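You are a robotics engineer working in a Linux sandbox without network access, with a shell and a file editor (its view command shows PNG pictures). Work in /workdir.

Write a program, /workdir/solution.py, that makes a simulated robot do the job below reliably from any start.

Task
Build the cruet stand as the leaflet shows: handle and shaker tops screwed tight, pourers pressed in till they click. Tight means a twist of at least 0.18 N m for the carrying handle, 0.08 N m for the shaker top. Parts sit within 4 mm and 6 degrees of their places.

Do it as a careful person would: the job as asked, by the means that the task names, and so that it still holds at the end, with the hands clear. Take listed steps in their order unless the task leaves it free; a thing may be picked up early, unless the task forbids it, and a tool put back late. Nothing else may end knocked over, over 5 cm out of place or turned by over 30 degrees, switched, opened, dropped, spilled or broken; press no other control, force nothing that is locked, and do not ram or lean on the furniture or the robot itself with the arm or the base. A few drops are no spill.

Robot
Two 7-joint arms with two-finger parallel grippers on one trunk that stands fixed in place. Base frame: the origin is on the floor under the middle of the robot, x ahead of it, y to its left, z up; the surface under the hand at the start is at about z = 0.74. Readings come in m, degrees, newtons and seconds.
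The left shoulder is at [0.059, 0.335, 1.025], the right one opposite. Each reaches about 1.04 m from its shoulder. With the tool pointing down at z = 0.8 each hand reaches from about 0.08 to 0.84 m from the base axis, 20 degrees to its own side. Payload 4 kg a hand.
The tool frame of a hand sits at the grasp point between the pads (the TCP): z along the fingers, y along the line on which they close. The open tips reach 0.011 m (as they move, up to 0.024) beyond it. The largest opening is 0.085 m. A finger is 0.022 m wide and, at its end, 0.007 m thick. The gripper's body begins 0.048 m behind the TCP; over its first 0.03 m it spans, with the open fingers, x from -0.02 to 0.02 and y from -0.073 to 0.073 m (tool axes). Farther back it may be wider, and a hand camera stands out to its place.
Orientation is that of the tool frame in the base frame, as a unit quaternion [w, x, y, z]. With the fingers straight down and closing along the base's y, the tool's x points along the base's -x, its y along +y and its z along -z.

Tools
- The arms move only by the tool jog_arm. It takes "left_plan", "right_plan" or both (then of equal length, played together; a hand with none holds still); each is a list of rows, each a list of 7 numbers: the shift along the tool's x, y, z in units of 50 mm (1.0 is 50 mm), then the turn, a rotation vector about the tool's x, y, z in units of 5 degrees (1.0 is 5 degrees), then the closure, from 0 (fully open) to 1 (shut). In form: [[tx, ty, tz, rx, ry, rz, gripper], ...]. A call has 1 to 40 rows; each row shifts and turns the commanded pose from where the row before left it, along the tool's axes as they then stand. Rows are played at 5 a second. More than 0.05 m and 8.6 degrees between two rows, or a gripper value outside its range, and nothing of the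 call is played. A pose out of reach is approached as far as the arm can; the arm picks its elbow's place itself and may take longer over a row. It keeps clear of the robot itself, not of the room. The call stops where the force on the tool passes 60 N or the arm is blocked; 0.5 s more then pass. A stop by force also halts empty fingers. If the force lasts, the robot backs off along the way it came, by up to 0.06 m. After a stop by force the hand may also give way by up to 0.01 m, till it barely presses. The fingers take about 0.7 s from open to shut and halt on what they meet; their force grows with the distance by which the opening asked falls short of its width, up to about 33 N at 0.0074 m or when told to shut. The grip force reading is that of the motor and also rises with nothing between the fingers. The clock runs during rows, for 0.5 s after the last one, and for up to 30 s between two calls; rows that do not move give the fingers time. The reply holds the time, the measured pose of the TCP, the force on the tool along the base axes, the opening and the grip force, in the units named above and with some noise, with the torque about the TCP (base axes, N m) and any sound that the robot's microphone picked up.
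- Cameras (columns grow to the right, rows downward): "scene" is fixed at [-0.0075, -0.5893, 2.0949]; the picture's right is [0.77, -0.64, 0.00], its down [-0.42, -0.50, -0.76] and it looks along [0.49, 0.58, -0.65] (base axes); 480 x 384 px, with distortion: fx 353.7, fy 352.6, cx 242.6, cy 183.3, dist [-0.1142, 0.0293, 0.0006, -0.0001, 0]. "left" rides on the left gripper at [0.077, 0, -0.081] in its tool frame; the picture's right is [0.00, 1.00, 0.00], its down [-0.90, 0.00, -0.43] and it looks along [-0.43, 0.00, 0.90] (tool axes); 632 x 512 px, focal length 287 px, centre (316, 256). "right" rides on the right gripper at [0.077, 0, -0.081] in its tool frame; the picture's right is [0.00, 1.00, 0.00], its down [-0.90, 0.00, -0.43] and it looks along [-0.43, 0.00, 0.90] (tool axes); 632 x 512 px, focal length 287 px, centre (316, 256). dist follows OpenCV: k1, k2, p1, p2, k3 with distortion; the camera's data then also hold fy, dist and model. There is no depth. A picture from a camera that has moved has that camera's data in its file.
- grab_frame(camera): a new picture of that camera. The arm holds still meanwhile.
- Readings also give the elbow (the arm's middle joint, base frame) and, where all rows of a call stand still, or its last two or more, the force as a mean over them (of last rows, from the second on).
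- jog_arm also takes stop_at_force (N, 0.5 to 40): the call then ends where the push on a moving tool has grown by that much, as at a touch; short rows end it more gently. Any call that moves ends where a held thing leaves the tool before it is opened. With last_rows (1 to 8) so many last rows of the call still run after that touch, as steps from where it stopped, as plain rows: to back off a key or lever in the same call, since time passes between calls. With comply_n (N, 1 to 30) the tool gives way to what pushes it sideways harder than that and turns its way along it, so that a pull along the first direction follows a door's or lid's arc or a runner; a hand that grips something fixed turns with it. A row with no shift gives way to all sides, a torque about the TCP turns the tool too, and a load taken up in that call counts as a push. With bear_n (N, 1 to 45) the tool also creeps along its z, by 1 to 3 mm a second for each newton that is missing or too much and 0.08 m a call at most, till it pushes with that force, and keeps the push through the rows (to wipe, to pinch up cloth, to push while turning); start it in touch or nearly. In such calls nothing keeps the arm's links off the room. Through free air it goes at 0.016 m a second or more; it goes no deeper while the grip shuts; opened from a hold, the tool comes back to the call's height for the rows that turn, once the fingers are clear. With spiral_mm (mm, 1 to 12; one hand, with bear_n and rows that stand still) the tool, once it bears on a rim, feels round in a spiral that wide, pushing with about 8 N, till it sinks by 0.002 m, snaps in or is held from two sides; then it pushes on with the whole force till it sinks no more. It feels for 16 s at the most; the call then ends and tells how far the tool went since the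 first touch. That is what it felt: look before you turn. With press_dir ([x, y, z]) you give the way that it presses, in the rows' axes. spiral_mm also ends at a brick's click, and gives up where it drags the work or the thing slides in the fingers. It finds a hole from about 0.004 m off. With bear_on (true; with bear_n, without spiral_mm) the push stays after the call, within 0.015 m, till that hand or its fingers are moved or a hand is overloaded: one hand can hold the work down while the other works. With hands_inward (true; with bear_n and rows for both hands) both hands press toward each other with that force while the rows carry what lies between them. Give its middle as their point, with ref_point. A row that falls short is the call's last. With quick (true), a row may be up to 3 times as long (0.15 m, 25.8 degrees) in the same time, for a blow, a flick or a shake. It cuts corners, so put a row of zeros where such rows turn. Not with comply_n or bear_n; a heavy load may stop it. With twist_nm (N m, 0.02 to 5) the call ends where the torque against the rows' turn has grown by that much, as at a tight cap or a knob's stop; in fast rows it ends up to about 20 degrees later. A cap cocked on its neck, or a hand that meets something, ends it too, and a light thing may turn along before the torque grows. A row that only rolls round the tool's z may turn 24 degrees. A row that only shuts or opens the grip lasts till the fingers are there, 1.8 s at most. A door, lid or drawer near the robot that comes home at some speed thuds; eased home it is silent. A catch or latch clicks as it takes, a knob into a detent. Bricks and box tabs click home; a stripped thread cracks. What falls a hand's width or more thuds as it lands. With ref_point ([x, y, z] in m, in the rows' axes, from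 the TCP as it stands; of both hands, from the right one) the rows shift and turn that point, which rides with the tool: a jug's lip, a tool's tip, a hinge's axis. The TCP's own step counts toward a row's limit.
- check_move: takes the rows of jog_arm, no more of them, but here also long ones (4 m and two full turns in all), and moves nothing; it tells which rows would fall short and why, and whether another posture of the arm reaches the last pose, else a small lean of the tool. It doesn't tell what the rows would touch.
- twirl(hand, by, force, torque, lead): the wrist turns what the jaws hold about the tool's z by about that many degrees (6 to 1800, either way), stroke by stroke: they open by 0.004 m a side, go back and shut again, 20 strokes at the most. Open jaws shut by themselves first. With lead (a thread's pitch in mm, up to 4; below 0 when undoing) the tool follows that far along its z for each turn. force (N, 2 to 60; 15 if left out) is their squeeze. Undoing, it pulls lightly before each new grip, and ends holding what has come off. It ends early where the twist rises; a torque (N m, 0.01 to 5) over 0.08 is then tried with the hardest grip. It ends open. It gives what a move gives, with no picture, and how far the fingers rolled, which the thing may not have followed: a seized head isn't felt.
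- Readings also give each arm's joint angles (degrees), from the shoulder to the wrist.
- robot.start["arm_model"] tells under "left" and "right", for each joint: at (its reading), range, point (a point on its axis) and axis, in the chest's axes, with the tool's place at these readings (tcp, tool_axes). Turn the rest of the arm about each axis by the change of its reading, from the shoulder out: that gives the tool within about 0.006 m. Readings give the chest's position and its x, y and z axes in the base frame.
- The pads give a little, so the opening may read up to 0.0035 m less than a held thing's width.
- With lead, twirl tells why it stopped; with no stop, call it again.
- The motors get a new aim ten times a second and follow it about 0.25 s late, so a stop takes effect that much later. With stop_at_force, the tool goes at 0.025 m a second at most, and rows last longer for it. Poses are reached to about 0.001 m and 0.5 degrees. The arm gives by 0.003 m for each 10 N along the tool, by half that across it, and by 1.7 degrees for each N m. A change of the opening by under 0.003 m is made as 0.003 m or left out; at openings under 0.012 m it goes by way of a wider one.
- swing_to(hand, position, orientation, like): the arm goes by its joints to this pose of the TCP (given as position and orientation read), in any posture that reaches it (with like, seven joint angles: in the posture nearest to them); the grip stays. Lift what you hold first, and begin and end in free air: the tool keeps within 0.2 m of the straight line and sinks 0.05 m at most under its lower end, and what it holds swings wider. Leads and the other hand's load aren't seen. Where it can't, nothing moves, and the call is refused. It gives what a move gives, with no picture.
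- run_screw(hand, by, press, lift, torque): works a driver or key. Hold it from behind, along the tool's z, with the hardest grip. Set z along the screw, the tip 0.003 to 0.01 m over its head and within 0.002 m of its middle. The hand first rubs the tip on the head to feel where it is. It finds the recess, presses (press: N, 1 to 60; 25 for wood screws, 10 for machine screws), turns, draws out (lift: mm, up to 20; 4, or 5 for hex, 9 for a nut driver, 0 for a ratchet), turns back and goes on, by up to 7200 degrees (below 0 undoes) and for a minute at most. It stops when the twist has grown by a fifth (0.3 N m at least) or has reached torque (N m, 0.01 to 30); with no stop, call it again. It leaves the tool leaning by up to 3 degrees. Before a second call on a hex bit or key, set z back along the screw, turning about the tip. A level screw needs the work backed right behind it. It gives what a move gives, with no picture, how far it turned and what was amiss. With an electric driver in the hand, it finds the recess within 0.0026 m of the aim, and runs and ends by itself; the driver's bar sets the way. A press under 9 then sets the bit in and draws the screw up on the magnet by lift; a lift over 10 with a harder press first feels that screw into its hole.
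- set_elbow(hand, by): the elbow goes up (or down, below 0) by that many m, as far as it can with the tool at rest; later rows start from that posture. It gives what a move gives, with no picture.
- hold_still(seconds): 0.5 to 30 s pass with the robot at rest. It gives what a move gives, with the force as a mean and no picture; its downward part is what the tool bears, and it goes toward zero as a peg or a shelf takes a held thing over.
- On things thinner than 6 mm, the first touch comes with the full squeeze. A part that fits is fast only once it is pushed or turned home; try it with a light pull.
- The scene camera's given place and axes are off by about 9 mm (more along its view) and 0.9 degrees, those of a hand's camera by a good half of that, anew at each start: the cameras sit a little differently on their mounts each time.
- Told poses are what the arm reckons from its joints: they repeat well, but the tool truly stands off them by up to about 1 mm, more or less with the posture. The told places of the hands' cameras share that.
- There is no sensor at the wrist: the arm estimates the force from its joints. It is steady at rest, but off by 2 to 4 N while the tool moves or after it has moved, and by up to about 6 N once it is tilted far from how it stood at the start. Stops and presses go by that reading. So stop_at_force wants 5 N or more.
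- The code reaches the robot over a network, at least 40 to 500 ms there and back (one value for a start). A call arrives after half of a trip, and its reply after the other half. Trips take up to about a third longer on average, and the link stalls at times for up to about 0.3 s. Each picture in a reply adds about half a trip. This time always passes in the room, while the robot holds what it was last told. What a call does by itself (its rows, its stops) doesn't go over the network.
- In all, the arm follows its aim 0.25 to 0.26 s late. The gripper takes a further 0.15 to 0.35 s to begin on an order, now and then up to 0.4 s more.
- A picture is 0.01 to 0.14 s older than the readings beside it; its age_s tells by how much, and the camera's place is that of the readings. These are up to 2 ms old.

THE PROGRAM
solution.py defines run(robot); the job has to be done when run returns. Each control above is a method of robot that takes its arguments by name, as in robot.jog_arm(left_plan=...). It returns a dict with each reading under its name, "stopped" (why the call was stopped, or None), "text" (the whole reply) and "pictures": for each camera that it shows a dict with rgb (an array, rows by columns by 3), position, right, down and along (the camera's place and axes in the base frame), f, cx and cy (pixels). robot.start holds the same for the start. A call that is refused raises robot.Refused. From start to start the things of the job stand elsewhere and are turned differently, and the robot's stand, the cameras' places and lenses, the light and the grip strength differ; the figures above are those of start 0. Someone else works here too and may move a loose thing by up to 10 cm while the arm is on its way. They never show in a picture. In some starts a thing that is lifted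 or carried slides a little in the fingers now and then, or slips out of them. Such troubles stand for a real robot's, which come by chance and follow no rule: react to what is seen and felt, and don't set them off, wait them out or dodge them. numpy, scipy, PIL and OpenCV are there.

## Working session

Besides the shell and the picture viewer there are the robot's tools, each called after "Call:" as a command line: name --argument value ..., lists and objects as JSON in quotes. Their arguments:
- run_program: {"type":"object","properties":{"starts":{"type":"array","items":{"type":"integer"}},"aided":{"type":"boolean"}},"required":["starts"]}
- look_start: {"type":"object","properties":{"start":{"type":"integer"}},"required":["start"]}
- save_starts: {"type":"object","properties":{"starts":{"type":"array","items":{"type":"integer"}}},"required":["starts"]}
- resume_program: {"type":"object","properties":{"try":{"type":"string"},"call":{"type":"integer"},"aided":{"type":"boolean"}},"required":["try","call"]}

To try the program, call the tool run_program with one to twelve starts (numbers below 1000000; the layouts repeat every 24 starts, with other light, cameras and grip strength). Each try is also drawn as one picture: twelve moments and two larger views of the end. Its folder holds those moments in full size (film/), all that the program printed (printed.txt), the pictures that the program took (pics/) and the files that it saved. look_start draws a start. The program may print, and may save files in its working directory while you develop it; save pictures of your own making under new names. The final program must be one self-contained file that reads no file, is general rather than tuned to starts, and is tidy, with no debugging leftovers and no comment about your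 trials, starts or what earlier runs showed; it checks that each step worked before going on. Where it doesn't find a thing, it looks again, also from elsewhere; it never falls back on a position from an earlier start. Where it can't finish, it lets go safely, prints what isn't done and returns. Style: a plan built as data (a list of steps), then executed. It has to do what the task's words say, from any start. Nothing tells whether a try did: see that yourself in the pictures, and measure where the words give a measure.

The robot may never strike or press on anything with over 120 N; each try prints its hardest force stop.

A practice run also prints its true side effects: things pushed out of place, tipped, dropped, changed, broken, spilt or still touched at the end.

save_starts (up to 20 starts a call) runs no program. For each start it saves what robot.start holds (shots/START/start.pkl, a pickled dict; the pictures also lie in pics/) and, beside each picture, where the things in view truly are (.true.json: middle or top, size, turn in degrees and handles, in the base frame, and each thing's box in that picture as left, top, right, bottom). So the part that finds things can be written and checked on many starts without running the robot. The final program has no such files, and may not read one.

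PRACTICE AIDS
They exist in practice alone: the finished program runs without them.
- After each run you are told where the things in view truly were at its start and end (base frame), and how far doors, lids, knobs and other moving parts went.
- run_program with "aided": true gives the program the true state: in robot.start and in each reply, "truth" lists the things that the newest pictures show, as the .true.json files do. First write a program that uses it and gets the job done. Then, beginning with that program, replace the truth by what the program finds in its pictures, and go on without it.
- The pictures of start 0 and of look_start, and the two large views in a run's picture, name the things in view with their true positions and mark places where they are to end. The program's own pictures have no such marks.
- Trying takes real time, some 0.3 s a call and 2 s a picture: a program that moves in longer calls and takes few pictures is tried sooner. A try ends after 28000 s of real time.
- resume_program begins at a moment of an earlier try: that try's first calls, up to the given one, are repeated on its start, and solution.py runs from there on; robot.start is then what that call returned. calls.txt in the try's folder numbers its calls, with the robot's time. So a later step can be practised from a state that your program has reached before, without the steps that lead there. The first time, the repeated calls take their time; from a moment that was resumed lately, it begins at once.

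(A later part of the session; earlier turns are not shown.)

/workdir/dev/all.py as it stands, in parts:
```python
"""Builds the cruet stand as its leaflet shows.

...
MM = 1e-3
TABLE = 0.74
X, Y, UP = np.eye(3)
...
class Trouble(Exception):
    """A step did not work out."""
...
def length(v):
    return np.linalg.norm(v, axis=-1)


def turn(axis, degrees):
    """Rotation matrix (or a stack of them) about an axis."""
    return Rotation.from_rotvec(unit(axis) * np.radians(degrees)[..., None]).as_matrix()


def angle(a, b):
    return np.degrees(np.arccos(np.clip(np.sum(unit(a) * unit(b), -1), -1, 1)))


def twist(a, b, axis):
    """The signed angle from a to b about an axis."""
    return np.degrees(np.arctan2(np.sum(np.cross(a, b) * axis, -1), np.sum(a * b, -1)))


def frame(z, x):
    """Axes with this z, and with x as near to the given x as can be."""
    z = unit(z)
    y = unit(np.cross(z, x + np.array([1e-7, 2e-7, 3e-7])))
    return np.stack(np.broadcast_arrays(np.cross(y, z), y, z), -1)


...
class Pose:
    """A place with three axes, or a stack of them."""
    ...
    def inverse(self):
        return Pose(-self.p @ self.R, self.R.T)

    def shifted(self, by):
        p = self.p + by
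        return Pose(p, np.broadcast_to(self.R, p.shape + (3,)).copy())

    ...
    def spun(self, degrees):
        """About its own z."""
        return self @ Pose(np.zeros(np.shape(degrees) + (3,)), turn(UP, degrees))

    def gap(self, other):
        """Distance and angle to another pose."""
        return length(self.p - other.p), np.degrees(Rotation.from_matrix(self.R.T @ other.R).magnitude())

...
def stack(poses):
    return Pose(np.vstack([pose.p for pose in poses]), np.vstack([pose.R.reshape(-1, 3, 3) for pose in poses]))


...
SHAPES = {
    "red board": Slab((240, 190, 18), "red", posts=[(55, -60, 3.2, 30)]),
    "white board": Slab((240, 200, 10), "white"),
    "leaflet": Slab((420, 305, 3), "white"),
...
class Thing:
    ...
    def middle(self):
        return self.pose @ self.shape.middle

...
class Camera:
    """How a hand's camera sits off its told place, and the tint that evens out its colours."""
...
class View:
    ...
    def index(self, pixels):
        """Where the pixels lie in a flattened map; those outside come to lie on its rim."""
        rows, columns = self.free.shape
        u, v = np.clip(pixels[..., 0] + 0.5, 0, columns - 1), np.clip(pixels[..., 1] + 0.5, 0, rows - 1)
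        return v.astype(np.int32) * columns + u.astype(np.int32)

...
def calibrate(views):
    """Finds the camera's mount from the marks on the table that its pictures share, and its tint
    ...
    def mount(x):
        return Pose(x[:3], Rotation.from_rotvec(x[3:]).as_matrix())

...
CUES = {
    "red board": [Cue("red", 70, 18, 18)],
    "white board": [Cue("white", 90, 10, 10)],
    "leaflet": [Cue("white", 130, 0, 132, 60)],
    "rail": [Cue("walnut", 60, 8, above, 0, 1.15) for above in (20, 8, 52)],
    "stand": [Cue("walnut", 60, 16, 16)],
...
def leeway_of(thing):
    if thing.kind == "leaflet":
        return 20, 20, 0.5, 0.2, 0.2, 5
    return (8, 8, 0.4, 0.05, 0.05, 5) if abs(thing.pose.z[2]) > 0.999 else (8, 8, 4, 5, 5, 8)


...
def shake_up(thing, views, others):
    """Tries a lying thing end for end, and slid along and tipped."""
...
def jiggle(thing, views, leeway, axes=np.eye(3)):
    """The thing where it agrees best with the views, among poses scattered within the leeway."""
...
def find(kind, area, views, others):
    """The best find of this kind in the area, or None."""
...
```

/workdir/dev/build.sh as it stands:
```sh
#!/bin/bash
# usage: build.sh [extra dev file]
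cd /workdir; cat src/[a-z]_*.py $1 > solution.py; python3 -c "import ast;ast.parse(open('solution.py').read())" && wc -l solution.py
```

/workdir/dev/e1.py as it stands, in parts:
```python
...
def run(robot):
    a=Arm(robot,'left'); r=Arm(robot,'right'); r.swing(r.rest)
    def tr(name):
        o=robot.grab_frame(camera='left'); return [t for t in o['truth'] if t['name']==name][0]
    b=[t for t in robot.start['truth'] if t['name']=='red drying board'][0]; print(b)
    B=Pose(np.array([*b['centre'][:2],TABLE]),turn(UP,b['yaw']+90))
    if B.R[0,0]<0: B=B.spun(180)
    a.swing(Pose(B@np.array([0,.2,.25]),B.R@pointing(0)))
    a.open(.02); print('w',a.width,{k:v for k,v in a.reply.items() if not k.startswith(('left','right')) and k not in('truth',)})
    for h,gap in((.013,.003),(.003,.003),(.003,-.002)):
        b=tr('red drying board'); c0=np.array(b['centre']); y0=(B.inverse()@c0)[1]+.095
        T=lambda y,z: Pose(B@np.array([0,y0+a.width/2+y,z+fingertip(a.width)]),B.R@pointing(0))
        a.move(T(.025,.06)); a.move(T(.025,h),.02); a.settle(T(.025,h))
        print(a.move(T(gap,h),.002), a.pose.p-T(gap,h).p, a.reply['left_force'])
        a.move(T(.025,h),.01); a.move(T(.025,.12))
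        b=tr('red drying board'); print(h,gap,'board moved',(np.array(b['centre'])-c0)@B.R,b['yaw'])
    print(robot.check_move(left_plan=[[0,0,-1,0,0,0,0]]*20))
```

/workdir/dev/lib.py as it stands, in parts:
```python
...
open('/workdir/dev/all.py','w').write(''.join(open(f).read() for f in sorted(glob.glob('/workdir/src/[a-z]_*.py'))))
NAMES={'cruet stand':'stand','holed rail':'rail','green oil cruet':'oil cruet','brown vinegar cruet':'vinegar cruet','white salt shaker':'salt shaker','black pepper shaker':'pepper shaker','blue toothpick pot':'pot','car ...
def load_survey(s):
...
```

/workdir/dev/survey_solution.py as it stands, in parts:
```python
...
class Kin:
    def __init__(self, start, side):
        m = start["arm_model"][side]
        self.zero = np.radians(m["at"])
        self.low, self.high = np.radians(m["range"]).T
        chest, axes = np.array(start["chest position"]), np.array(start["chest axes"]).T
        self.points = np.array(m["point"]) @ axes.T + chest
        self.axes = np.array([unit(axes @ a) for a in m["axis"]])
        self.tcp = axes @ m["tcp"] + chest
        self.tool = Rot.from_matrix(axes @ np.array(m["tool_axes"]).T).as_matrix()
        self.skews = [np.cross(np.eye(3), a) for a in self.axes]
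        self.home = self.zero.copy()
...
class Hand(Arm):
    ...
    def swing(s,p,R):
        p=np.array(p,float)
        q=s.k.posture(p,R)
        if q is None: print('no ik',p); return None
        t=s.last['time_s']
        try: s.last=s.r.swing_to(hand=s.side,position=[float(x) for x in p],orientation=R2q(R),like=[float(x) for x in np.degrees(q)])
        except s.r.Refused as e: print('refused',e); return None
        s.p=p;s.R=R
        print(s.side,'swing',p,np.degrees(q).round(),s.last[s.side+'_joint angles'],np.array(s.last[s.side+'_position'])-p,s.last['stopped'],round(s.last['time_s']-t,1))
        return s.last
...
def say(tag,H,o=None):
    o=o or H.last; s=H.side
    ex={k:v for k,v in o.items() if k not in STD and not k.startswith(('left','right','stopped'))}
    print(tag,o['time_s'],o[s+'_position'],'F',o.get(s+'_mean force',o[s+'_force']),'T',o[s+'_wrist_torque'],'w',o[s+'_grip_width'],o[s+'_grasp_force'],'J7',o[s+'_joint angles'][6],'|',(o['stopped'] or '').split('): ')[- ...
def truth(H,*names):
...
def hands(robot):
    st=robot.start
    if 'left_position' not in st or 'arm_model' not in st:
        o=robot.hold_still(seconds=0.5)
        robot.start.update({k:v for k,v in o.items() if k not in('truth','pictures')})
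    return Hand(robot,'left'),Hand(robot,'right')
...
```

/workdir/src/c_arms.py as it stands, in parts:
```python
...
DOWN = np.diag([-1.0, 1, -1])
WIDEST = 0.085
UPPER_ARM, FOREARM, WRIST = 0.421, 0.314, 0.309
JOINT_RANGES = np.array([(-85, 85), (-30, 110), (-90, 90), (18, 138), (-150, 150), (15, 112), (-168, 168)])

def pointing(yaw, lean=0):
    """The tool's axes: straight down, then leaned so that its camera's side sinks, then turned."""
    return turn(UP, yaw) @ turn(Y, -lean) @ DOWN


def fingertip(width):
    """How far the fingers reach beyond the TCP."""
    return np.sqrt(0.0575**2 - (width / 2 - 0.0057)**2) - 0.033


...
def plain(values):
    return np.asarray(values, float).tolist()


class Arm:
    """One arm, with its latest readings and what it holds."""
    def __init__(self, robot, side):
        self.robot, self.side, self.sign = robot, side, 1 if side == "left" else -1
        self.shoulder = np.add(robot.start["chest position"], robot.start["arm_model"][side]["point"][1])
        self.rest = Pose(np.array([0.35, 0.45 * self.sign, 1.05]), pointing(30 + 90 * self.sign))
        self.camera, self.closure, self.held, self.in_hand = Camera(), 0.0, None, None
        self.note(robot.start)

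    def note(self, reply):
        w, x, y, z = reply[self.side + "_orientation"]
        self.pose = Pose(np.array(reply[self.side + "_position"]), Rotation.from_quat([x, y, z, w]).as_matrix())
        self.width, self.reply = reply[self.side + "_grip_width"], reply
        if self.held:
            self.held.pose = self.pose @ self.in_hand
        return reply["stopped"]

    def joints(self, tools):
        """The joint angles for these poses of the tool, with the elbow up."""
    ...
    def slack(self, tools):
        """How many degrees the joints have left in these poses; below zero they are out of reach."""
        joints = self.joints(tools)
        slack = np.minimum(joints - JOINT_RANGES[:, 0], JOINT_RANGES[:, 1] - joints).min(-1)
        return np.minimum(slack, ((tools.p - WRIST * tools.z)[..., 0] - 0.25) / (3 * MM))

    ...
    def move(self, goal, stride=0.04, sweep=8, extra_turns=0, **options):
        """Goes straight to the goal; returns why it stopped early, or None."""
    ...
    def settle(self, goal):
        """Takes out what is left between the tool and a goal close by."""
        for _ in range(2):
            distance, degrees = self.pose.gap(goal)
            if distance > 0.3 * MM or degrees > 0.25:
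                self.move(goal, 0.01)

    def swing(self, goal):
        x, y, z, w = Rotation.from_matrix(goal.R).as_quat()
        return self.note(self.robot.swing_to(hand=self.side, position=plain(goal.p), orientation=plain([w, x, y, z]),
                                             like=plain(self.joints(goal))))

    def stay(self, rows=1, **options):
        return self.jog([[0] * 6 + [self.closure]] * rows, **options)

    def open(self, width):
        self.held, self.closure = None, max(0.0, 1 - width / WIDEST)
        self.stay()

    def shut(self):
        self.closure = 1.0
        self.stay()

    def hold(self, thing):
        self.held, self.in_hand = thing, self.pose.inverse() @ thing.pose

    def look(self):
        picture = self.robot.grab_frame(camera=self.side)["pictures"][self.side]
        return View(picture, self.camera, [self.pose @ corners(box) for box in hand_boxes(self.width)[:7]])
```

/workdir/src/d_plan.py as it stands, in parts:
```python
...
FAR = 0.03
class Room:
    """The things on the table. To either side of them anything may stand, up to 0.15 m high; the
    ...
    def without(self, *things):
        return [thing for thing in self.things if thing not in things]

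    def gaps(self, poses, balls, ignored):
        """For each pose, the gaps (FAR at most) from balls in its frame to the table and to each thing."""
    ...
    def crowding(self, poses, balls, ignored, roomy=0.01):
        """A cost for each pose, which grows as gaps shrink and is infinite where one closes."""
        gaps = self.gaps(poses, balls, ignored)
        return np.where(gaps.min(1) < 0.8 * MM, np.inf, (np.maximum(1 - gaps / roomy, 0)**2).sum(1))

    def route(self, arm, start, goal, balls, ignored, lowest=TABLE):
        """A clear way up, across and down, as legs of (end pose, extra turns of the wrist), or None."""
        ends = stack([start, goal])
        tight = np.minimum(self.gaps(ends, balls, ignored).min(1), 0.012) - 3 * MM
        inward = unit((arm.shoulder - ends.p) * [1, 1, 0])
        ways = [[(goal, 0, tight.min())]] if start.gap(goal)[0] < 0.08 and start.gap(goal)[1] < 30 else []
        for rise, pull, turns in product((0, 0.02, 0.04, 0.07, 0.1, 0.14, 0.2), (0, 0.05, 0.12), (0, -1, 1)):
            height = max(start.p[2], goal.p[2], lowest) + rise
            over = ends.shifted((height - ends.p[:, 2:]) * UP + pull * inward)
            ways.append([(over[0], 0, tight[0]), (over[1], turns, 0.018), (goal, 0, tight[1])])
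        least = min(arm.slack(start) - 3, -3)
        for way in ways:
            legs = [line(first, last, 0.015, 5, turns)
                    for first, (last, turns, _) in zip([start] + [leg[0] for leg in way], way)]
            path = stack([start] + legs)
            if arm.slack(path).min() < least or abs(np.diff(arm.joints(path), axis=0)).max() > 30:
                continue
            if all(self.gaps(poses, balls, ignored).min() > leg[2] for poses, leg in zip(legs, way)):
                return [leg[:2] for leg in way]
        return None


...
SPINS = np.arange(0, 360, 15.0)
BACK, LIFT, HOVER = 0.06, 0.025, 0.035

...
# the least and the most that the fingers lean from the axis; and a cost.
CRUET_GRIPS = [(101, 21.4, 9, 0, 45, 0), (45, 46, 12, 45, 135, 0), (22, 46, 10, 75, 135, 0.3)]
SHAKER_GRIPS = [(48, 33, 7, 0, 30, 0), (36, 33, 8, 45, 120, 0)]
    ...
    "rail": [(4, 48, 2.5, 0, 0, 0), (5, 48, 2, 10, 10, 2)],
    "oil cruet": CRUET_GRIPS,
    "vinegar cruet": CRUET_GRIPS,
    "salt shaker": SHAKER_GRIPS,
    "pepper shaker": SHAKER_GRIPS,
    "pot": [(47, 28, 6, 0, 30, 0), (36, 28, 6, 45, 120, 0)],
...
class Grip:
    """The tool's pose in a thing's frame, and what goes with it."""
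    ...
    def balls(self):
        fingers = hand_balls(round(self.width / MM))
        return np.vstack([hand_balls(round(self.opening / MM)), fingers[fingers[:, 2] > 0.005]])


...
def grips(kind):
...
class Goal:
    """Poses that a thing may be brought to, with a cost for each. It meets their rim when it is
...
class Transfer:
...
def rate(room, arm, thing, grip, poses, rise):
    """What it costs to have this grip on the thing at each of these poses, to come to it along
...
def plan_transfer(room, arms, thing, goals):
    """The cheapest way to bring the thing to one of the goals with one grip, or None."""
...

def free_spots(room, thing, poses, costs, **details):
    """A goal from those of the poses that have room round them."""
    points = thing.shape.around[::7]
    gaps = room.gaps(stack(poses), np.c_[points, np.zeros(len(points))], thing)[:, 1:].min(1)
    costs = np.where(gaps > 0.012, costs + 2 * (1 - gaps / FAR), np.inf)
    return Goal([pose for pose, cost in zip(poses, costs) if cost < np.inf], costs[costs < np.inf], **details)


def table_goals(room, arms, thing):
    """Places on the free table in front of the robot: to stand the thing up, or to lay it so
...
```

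```bash
cd /workdir; python3 - <<'E'
s=open('src/d_plan.py').read()
s=s.replace("(22, 46, 10, 75, 135, 0.3)]","(13, 46, 10, 90, 135, 0.3)]")
s=s.replace("least = min(arm.slack(start) - 3, -3)","least = min(arm.slack(ends).min(), 0) - 3")
s=s.replace('''        ways = [[(goal, 0, tight.min())]] if start.gap(goal)[0] < 0.08 and start.gap(goal)[1] < 30 else []
''','''        distance, degrees = start.gap(goal)
        ways = [[(goal, 0, tight.min())]] if distance < 0.08 and degrees < 30 else []
''')
s=s.replace("BACK, LIFT, HOVER = 0.06, 0.025, 0.035","BACK, LIFT, HOVER, ROLL = 0.06, 0.025, 0.035, 0.03")
s=s.replace('''def free_spots(''','''def plan_roll(room, arms, thing):
    """A way to roll a lying thing clear of what hems it in, under the shut fingertips, or None."""
    shape, ways = thing.shape, []
    start = Pose(thing.pose.p, frame(thing.pose.z, UP))
    top = np.array([shape.r.max(), 0, shape.z[shape.r == shape.r.max()].mean()])
    points = np.c_[shape.around[::5], np.zeros(len(shape.around[::5]))]
    for arm, side, facing, lean in product(arms, (-1, 1), (-1, 1), (-30, -15, 0, 15, 30)):
        R, along = frame(turn(Y, lean) @ -X, facing * Y), side * start.R[:, 1]
        face = top - side * 8 * MM * Y + 7 * MM * abs(R[0, 1]) * X
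        grip = Grip(Pose(face - R[:, 2] * fingertip(0), R), 0, 0, 90, 0)
        gain = -np.diff(room.gaps(start.shifted(np.outer([0, ROLL / 2], along)), points, thing).sum(1))[0] / 0.003
        cost = gain + rate(room, arm, thing, grip, start.shifted(np.outer([0, ROLL], along)), LIFT).sum()
        if gain < 0 and cost < np.inf:
            ways.append(Transfer(cost, arm, grip, start, start.shifted(ROLL / 2 * along), None))
    return min(ways, key=lambda way: way.cost, default=None)


def free_spots(''')
open('src/d_plan.py','w').write(s)
s=open('src/c_arms.py').read()
s=s.replace('''    def swing(self, goal):''','''    def feel(self, goal, stride, force):
        """Goes towards the goal till it touches something; returns how far it stays off."""
        left = length(goal.p - self.pose.p)
        while self.move(goal, stride, 2, stop_at_force=force):
            before, left = left, length(goal.p - self.pose.p)
            if before - left < 1.5 * MM:
                break
        return length(goal.p - self.pose.p)

    def swing(self, goal):''')
s=s.replace('''    def hold(self, thing):
        self.held, self.in_hand = thing, self.pose.inverse() @ thing.pose
''','''    def hold(self, thing, in_hand):
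        self.held, self.in_hand, self.held_width = thing, in_hand, self.width
        thing.pose = self.pose @ in_hand
''')
s=s.replace("self.camera, self.closure, self.held, self.in_hand = Camera(), 0.0, None, None","self.camera, self.closure = Camera(), 0.0\n        self.held, self.in_hand, self.held_width = None, None, 0")
s=s.replace("WIDEST = 0.085\n","WIDEST = 0.085\nCAMERA, GAZE = np.array([0.077, 0, -0.082]), np.array([-0.43, 0, 0.903])\n")
open('src/c_arms.py','w').write(s)
E
cat > src/e_job.py <<'E'


# ---------------------------------------------------------------- the job

@dataclass
class Seat:
    """Where a part belongs in the frame of its host, how far above that it meets the rim, and how
    far above that it rests till it is fastened (mm)."""
    kind: str
    host: str
    place: tuple
    entry: float
    loose: float = 0


SEATS = {
    "rail": Seat("rail", "stand", (0, 0, 44), 24),
    "handle": Seat("handle", "rail", (0, 26, 8), 16, 5),
    "oil cruet": Seat("oil cruet", "rail", (-48, 26, -28), 36),
    "vinegar cruet": Seat("vinegar cruet", "rail", (48, 26, -28), 36),
    "oil pourer": Seat("pourer", "oil cruet", (0, 0, 100), 12, 4),
    "vinegar pourer": Seat("pourer", "vinegar cruet", (0, 0, 100), 12, 4),
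    "salt shaker": Seat("salt shaker", "rail", (-52, -33, -28), 36),
    "pepper shaker": Seat("pepper shaker", "rail", (52, -33, -28), 36),
    "salt top": Seat("top", "salt shaker", (0, 0, 60), 6, 3),
    "pepper top": Seat("top", "pepper shaker", (0, 0, 60), 6, 3),
    "toothpick pot": Seat("pot", "rail", (0, -35, -28), 36),
}
STOCK = list(CUES) + ["top", "pourer"]
WHOLE_TABLE = (0.22, -0.65), (0.96, 0.55)
BACK_OF_TABLE = (0.6, -0.5), (1.1, 0.5)
# The left hand's poses for a survey (x, y, z, yaw, lean); the right hand mirrors them.
SURVEY = [(0.45, 0.28, 1.03, 12, 0), (0.66, 0.30, 1.02, 12, 8), (0.60, 0.08, 1.02, 10, 5), (0.62, 0.16, 1.0, 90, 0),
          (0.66, 0.38, 1.0, 90, 0), (0.48, 0.12, 1.0, 180, 0), (0.58, 0.06, 1.0, 270, 0), (0.64, 0.28, 1.0, 270, 0)]
SECOND_SURVEY = [(0.70, 0.42, 0.98, 30, 20), (0.68, 0.18, 0.98, 30, 15), (0.42, 0.36, 0.98, 120, -15),
                 (0.60, 0.32, 0.98, 150, -15), (0.56, 0.12, 0.98, 200, -15), (0.40, 0.14, 1.0, 230, -15)]
CONFIRMED = 0.6
OVERHEAD = TABLE + 0.19


def backed(tool):
    return tool.shifted(-BACK * tool.z)


def lies(thing):
    return isinstance(thing.shape, Lathe) and abs(thing.pose.z[2]) < 0.7


class Job:
    def __init__(self, robot):
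        self.robot, self.room, self.placed = robot, Room(), {}
        self.arms = [Arm(robot, "left"), Arm(robot, "right")]

    # -------- getting about

    def go(self, arm, pose, **options):
        stopped = arm.move(pose, **options)
        if arm.held and arm.width < arm.held_width / 2:
            arm.held = None
            raise Trouble("it slipped out of the fingers")
        distance, degrees = arm.pose.gap(pose)
        if distance > 0.012 or degrees > 5:
            raise Trouble(f"the {arm.side} arm fell short: {stopped}")

    def travel(self, arm, goal):
        for other in self.arms:
            if other is not arm and goal is not arm.rest and other.pose.gap(other.rest)[0] > 0.02:
                self.travel(other, other.rest)
        legs = self.room.route(arm, arm.pose, goal, arm.balls(), arm.held, TABLE if arm.held else OVERHEAD)
        if legs is None:
            raise Trouble(f"the {arm.side} arm finds no clear way")
        for pose, turns in legs:
            distance, degrees = arm.pose.gap(pose)
            if turns or distance > 2 * MM or degrees > 1:
                self.go(arm, pose, stride=0.03 if arm.held else 0.045, extra_turns=turns)

    def rest(self):
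        for arm in self.arms:
            self.travel(arm, arm.rest)

    # -------- looking

    def sweep(self, poses):
        views = []
        for arm in self.arms:
            for x, y, z, yaw, lean in poses:
                self.travel(arm, Pose(np.array([x, arm.sign * y, z]), pointing(arm.sign * yaw, lean)))
                views.append(arm.look())
        return views

    def look_round(self, point, count=5):
        """Pictures of a point from well above, from directions as unlike as the arm can reach."""
        arm = min(self.arms, key=lambda arm: length(point - arm.shoulder))
        R = np.array([pointing(yaw, lean) for lean in (-22, 0, 20) for yaw in SPINS[::2]])
        tools = Pose(point - R @ (CAMERA + 0.3 * GAZE), R)
        tools = tools[(arm.slack(tools) > 3) & (self.room.gaps(tools, arm.balls(), None).min(1) > 0.025)]
        chosen, gazes, views = [0], tools.R @ GAZE, []
        for _ in range(min(count, len(gazes)) - 1):
            chosen.append(length(gazes[:, None] - gazes[chosen]).min(1).argmax())
        for i in sorted(chosen[:len(gazes)], key=lambda i: arm.joints(tools[i])[6]):
            self.travel(arm, tools[i])
            views.append(arm.look())
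        return views

    def beside(self, arm, hover, away):
        """A pose for a second picture, farther off than the hover and to one side of it."""
        poses = hover.shifted(0.04 * away + np.outer([0.05, -0.05, 0], hover.R[:, 1]))
        costs = self.room.crowding(poses, arm.balls(), arm.held, FAR) + [0, 0, 0.5] + 9 * (arm.slack(poses) < 0)
        return poses[costs.argmin()]

    def survey(self):
        for arm in self.arms[::-1]:
            arm.swing(arm.rest)
        views = self.sweep(SURVEY)
        for arm, own in zip(self.arms, (views[:len(SURVEY)], views[len(SURVEY):])):
            arm.camera = calibrate(own)
            for view in own:
                view.adopt(arm.camera)
        self.room.things, missing = [], list(STOCK)
        for more in ([], SECOND_SURVEY):
            views += self.sweep(more) if missing else []
            for kind in list(missing):
                if thing := find(kind, BACK_OF_TABLE if kind == "leaflet" else WHOLE_TABLE, views, self.room.things):
                    self.room.things.append(thing)
                    missing.remove(kind)
        if {"red board", "white board", "leaflet", "stand"} & set(missing):
            raise Trouble("not to be seen: " + ", ".join(missing))
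        across = np.concatenate([(thing.pose @ thing.shape.around)[:, 1] for thing in self.room.things])
        self.room.sides = across.min() - 0.06, across.max() + 0.06

    def search(self, kind, others, near=None):
        """Finds a thing anew: round where it was, else anywhere on the table."""
        found = near is not None and find(kind, (near[:2] - 0.17, near[:2] + 0.17), self.look_round(near), others)
        for poses in (SURVEY, SECOND_SURVEY):
            found = found or find(kind, WHOLE_TABLE, self.sweep(poses), others)
        if not found:
            raise Trouble(f"the {kind} is not to be seen")
        return found

    def confirm(self, thing, views):
        """Fits a thing that should be where it was last seen; tells whether it is."""
        others = self.room.without(thing)
        trials = [thing, jiggle(thing, views, leeway_of(thing))] + (shake_up(thing, views, others) if lies(thing) else [])
        marks, fits = zip(*[judge(trial, views, others) for trial in trials])
        best = np.argmax(marks + 0.05 * np.eye(len(marks))[0])
        if marks[best] > CONFIRMED:
            self.adopt(thing, fits[best].pose)
        return marks[best] > CONFIRMED

    def adopt(self, thing, pose):
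        """Gives a thing its new pose; the stand takes along what sits in it."""
        if isinstance(thing.shape, Lathe):
            thing.pose = Pose(pose.p, frame(pose.z, thing.pose.R[:, 0]))
            return
        change = pose @ thing.pose.inverse()
        for part in self.placed.values() if thing in self.placed.values() else [thing]:
            part.pose = change @ part.pose

    def see_in_hand(self, arm, view):
        """Measures how the held thing sits between the fingers, where it may have slid or swung."""
        thing, others, axes = arm.held, self.room.without(arm.held), arm.pose.R
        roll = 2 if isinstance(thing.shape, Slab) else 0.3
        mark, fit = judge(thing, [view], others, (1, 0.3, 1, 0.3, 1, roll), axes)
        slid = jiggle(thing, [view], (7, 0.3, 7, 0.3, 10, roll), axes)
        slid_mark, slid = judge(slid, [view], others, (2, 0.3, 2, 0.3, 2, roll), axes)
        self.adopt(thing, (slid if slid_mark > mark + 0.1 else fit).pose)
        arm.hold(thing, arm.pose.inverse() @ thing.pose)

    # -------- taking and putting

    def home_in(self, thing, make_plan):
        """Plans, brings the hand over the thing, and checks there that the plan still fits."""
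        for _ in range(4):
            way = make_plan()
            if way is None:
                raise Trouble(f"no way to get at the {thing.kind}")
            arm, thing.pose = way.arm, way.start
            hover = backed(way.start @ way.grip.hold)
            self.travel(arm, self.beside(arm, hover, -hover.z))
            arm.open(way.grip.opening)
            views = [arm.look()]
            self.travel(arm, hover)
            if not self.confirm(thing, views + [arm.look()]):
                self.find_again(thing)
                continue
            distance, degrees = thing.pose.gap(way.start)
            if distance < 0.008 and degrees < 8 and rate(self.room, arm, thing, way.grip, stack([thing.pose]), LIFT) < np.inf:
                return way
        raise Trouble(f"the {thing.kind} is never where it was seen")

    def find_again(self, thing):
        others = self.room.without(thing, *(self.placed.values() if thing in self.placed.values() else []))
        self.adopt(thing, self.search(thing.kind, others, thing.middle).pose)

    def reach(self, arm, tool):
        self.go(arm, backed(tool))
        arm.settle(backed(tool))
        if arm.feel(tool, 0.005, 8) > 2.5 * MM:
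            raise Trouble("something is in the fingers' way")
        arm.settle(tool)

    def grasp(self, arm, grip):
        arm.shut()
        if abs(arm.width + MM - grip.width) > 4.5 * MM:
            raise Trouble("the fingers did not close on it")

    def let_go(self, arm, opening):
        arm.open(opening)
        self.go(arm, backed(arm.pose), stride=0.012)

    def roll(self, thing, way):
        arm, tool = way.arm, thing.pose @ way.grip.hold
        along = way.end.p - way.start.p
        self.reach(arm, tool.shifted(2 * MM * UP))
        arm.move(tool.shifted(-MM * UP), 0.002)
        arm.move(arm.pose.shifted(2 * along), 0.002, bear_n=6)
        arm.move(arm.pose.shifted(0.008 * UP), 0.002)
        self.go(arm, backed(arm.pose))
        thing.pose = thing.pose.shifted(along)

    def seat_pose(self, name):
        seat = SEATS[name]
        host = self.placed[seat.host].pose
        return Pose(host @ (np.array(seat.place) * MM), host.R if seat.kind == "rail" else np.eye(3))

    def transfer(self, thing, name=None):
        """Brings the thing one stage nearer to the named seat, or else onto the free table.
        Tells whether it has arrived."""
        def make_plan():
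            goals = table_goals(self.room, self.arms, thing) if thing.kind != "rail" else []
            if name:
                seat = SEATS[name]
                goals.insert(0, Goal([self.seat_pose(name).shifted(seat.loose * MM * UP)], [0],
                                     (seat.entry - seat.loose) * MM, 20, name))
            way = plan_transfer(self.room, self.arms, thing, goals)
            if lies(thing) and (way is None or way.grip.opening - way.grip.width < 7 * MM):
                return plan_roll(self.room, self.arms, thing) or way
            return way

        way = self.home_in(thing, make_plan)
        if way.goal is None:
            self.roll(thing, way)
            return False
        arm, tool = way.arm, thing.pose @ way.grip.hold
        self.reach(arm, tool)
        self.grasp(arm, way.grip)
        arm.hold(thing, way.grip.hold.inverse())
        self.go(arm, tool.shifted(LIFT * UP), stride=0.01)
        self.put(arm, way)
        self.let_go(arm, way.grip.opening)
        return way.goal.seat == name

    def put(self, arm, way):
        goal, end = way.goal, way.end
        hover, views = (end @ arm.in_hand.inverse()).shifted((goal.entry + HOVER) * UP), []
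        for pose in [self.beside(arm, hover, UP), hover] if goal.seat else [hover]:
            self.travel(arm, pose)
            views.append(arm.look())
        self.see_in_hand(arm, views[-1])
        if goal.seat:
            if not self.confirm(self.placed[SEATS[goal.seat].host], views):
                raise Trouble("the stand is not where it was")
            seat = self.seat_pose(goal.seat).shifted(SEATS[goal.seat].loose * MM * UP)
            end = seat if isinstance(arm.held.shape, Slab) else Pose(seat.p, end.R)
        tool = end @ arm.in_hand.inverse()
        above = tool.shifted((goal.entry + 0.008) * UP)
        self.go(arm, above, stride=0.012)
        arm.settle(above)
        beyond = tool.shifted(-5 * MM * UP)
        arm.feel(beyond, 0.002, 6)
        if goal.seat and arm.pose.p[2] - tool.p[2] > min(goal.entry - 1.5 * MM, 4 * MM):
            arm.stay(2, bear_n=10, spiral_mm=4, press_dir=plain(-UP @ arm.pose.R))
        if goal.seat and arm.pose.p[2] - tool.p[2] > 4 * MM:
            raise Trouble("it does not go in")

    # -------- the steps

    def loose(self, kind):
        """A thing of this kind that is not built in yet."""
        spare = [thing for thing in self.room.without(*self.placed.values()) if thing.kind == kind]
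        if not spare:
            spare = [self.search(kind, self.room.things)]
            self.room.things += spare
        return min(spare, key=lies)

    def uncover(self, thing):
        """Puts aside what leans or lies on the thing."""
        for other in self.room.without(thing, *self.placed.values()):
            points = other.pose @ other.shape.around
            if isinstance(other.shape, Lathe) and min(thing.distance(points - k * 0.008 * UP).min() for k in (1, 2, 3)) < -0.003:
                while not self.transfer(other):
                    pass

    def draw_near(self, name):
        stand = self.loose(name)
        self.uncover(stand)
        self.transfer(stand)
        stand.pose = Pose(np.r_[stand.pose.p[:2], TABLE], frame(UP, stand.pose.R[:, 0]))
        if not self.confirm(stand, self.look_round(stand.middle, 3)):
            raise Trouble("the stand is not where it was put")
        self.placed[name] = stand

    def set_in(self, name):
        thing = self.loose(SEATS[name].kind)
        self.uncover(thing)
        if not any(self.transfer(thing, name) for _ in range(8)):
            raise Trouble("it does not get any nearer")
        thing.pose = self.seat_pose(name).shifted(SEATS[name].loose * MM * UP)
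        self.placed[name] = thing

    def hover_over(self, thing, grip):
        """Brings a hand over a part in the stand, straight above it, at the roomiest angle."""
        def make_plan():
            poses = thing.pose.spun(SPINS)
            ways = [Transfer(cost, arm, grip, poses[i], None, None) for arm in self.arms
                    for i, cost in enumerate(rate(self.room, arm, thing, grip, poses, LIFT)) if cost < np.inf]
            return min(ways, key=lambda way: way.cost, default=None)
        return self.home_in(thing, make_plan).arm

    def screw_handle(self, name):
        handle, grip = self.placed[name], grips("handle")[0]
        grip = next(grip for grip in grips("handle") if grip.lean == 0)
        arm = self.hover_over(handle, grip)
        self.reach(arm, handle.pose @ grip.hold)
        for _ in range(3):
            stopped = arm.note(self.robot.twirl(hand=arm.side, by=1800, force=30, torque=0.28, lead=1.25))
            if stopped:
                break
        self.let_go(arm, grip.opening)
        handle.pose = self.seat_pose(name)

    def press_pourer(self, name):
        pourer = self.placed[name]
        grip = Grip(Pose((0.030 + fingertip(0.008)) * UP, DOWN), 0.008, 0.02, 0, 0)
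        arm = self.hover_over(pourer, grip)
        self.reach(arm, pourer.pose @ grip.hold)
        arm.open(0.009)
        arm.move((pourer.pose @ grip.hold).shifted(-0.04 * UP), 0.002, stop_at_force=40)
        arm.move(pourer.pose @ grip.hold, 0.004)
        self.let_go(arm, grip.opening)
        pourer.pose = self.seat_pose(name)

    def screw_top(self, name):
        top = self.placed[name]
        grip = next(grip for grip in grips("top") if grip.lean == 0)
        seat, spins = self.seat_pose(name), np.arange(0, 360, 5.0)
        runs = []
        for arm in self.arms:
            tools = seat.spun(spins) @ grip.hold
            free = (arm.slack(tools) > 0) & (self.room.gaps(tools, grip.balls, top).min(1) > 2 * MM)
            runs += [(np.argmin(np.r_[np.roll(free, -i)[:30], False]), arm.slack(tools[i]), i, arm) for i in range(len(spins))]
        count, _, first, arm = max(runs, key=lambda run: run[:2])
        stroke = 5.0 * (count - 1)
        start = Pose(top.pose.p, seat.spun(spins[first] + stroke).R)
        self.home_in(top, lambda: Transfer(0, arm, grip, Pose(top.pose.p, start.R), None, None))
        tool = top.pose @ grip.hold
        self.reach(arm, tool)
        for _ in range(int(np.ceil(900 / stroke))):
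            self.grasp(arm, grip)
            arm.stay(3, bear_n=16)
            arm.move(arm.pose.spun(stroke), sweep=12, bear_n=16)
            arm.open(grip.opening)
            tool = Pose(np.r_[tool.p[:2], max(tool.p[2] - 2.5 * MM * stroke / 360, (seat @ grip.hold).p[2])], tool.R)
            arm.move(Pose(tool.p, arm.pose.R))
            arm.move(tool, sweep=20)
        self.let_go(arm, grip.opening)
        top.pose = seat


PLAN = [
    (Job.draw_near, "stand"),
    (Job.set_in, "rail"),
    (Job.set_in, "handle"),
    (Job.screw_handle, "handle"),
    (Job.set_in, "oil cruet"),
    (Job.set_in, "vinegar cruet"),
    (Job.set_in, "oil pourer"),
    (Job.press_pourer, "oil pourer"),
    (Job.set_in, "vinegar pourer"),
    (Job.press_pourer, "vinegar pourer"),
    (Job.set_in, "salt shaker"),
    (Job.set_in, "pepper shaker"),
    (Job.set_in, "salt top"),
    (Job.screw_top, "salt top"),
    (Job.set_in, "pepper top"),
    (Job.screw_top, "pepper top"),
    (Job.set_in, "toothpick pot"),
]


def run(robot):
    job = Job(robot)
    job.survey()
    for action, name in PLAN:
        action(job, name)
    job.rest()
E
cat > dev/log.py <<'E'


# ======== practice-only logging
import pickle, time, traceback
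np.set_printoptions(precision=1, suppress=True, linewidth=220)
_N = {'cruet stand':'stand','holed rail':'rail','green oil cruet':'oil cruet','brown vinegar cruet':'vinegar cruet','white salt shaker':'salt shaker','black pepper shaker':'pepper shaker','blue toothpick pot':'pot','carrying handle':'handle','pourer':'pourer','shaker top':'top','red drying board':'red board','white cruet board':'white board'}
_S = dict(t=0, truth=[], n=0, job=None, views=[], dump=[])
_KNOWN = ('stopped','text','time_s','truth','pictures','chest position','chest axes')
def _say(*a): print(f"{_S['t']:6.1f} #{_S['n']}", *a, flush=True)
def _err(th):
    c = th.pose @ (np.array([0,0,{'stand':.034,'rail':.004,'red board':.016,'white board':.005}.get(th.kind, th.shape.height/2)]))
    T = [t for t in _S['truth'] if _N.get(t['name']) == th.kind]
    if not T: return 'unseen'
    t = min(T, key=lambda t: length(c - t['centre']))
    extra = f" dyaw {(twist(X, th.pose.R[:,0], UP)-t['yaw']+180)%360-180:.1f}" if th.kind in('stand','rail') else ''
    return f"err {(c - t['centre'])*1e3} tilt {angle(th.pose.z, UP):.0f}/{t['tilt']}{extra}"
class _Robot:
    def __init__(s, r): s.r, s.start, s.Refused = r, r.start, r.Refused
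    def __getattr__(s, name):
        def call(**k):
            o = getattr(s.r, name)(**k); _S['n'] += 1
            _S['t'] = o.get('time_s', _S['t'])
            if name == 'grab_frame': _S['truth'] = o.get('truth', [])
            side = k.get('hand') or ('left' if 'left_plan' in k else 'right')
            opts = {a: b for a, b in k.items() if not a.endswith('_plan') and a not in ('hand','camera','position','orientation','like','press_dir')}
            extra = {a: b for a, b in o.items() if a not in _KNOWN and not a.startswith(('left_','right_'))}
            if name in ('jog_arm','twirl','hold_still') and (opts or o['stopped'] or extra):
                _say('   ', name, side[0], opts, np.array(o[side+'_position'])*1e3, 'F', np.array(o.get(side+'_mean force', o[side+'_force'])), 'Tz', o[side+'_wrist_torque'][2], 'w', round(o[side+'_grip_width']*1e3,1), (o['stopped'] or '')[-90:], extra or '')
            return o
        return call
def _wrap(cls, name, before=None, after=None):
    f = getattr(cls, name)
    def g(*a, **k):
        if before: before(*a, **k)
        r = f(*a, **k)
        if after: after(r, *a, **k)
        return r
    setattr(cls, name, g)
_judge = judge; _marks = []
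def judge(*a, **k):
    r = _judge(*a, **k); _marks.append(round(float(r[0]), 2)); return r
def _look(r, arm): r.call = _S['n']; r.info = dict(call=_S['n'], side=arm.side, tool=(arm.pose.p, arm.pose.R), width=arm.width, mount=(arm.camera.mount.p, arm.camera.mount.R), tint=arm.camera.tint, told=(r.told.p, r.told.R), lens=r.lens, truth=_S['truth'])
_wrap(Arm, 'look', after=_look)
def _dump(tag, job, thing, views, **k):
    _S['dump'].append(dict(tag=tag, i=job.room.things.index(thing), things=[(t.kind, t.pose.p, t.pose.R) for t in job.room.things], views=[v.info for v in views], **k))
def _pre(job, thing, views): _marks.clear(); _S['was'] = thing.pose; _dump('confirm', job, thing, views)
_wrap(Job, 'confirm', _pre, lambda r, job, thing, views: _say('  confirm', thing.kind, [v.call for v in views], r, _marks, 'moved', (thing.pose.p-_S['was'].p)*1e3, _err(thing)))
def _pre2(job, arm, view): _marks.clear(); _S['was'] = arm.held.pose; _S['e'] = _err(arm.held); _dump('hand', job, arm.held, [view])
_wrap(Job, 'see_in_hand', _pre2, lambda r, job, arm, view: _say('  in hand', arm.held.kind, view.call, _marks, 'was', _S['e'], 'now', _err(arm.held), 'J', arm.joints(arm.pose).round(), np.round(arm.reply[arm.side+'_joint angles'])))
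def _way(way, job, thing, mk):
    t = way.start @ way.grip.hold
    _say(' way', thing.kind, way.arm.side, f'w{way.grip.width*1e3:.0f}/{way.grip.opening*1e3:.0f} a{way.grip.lean} lean {angle(t.z,-UP):.0f} cost {way.cost:.1f}', '->', way.goal and (way.goal.seat or ('U' if way.end.z[2] > .9 else 'L')), way.end and way.end.p*1e3)
_wrap(Job, 'home_in', after=_way)
_wrap(Job, 'search', lambda job, kind, others, near=None: _say('  SEARCH', kind, near), lambda r, *a, **k: _say('  found', r.middle*1e3, r.pose.z))
_wrap(Job, 'survey', after=lambda r, job: _say('stock', [(t.kind, *(t.middle[:2]*1e3).round().astype(int).tolist(), 'L' if lies(t) else '') for t in job.room.things], 'cpu', round(time.process_time())))
def _put(r, job, arm, way): _say('  put: off', (arm.held.pose.p - way.end.p)*1e3)
_wrap(Job, 'put', after=_put)
_init = Trouble.__init__
def _trouble(s, *a): _say('TROUBLE', *a); Exception.__init__(s, *a)
Trouble.__init__ = _trouble
def _step(action):
    def g(job, *a):
        _say('STEP', action.__name__, *a, 'cpu', round(time.process_time())); return action(job, *a)
    g.__name__, g.__doc__ = action.__name__, action.__doc__
    return g
PLAN = [(_step(s[0]), *s[1:]) for s in PLAN]
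_run = run
def run(robot):
    try: _run(_Robot(robot))
    except Exception: traceback.print_exc(file=__import__('sys').stdout)
    _say('END cpu', round(time.process_time()))
    pickle.dump(_S['dump'], open('dump.pkl', 'wb'))
E
dev/build.sh dev/log.py
```

```text
1569 solution.py
```

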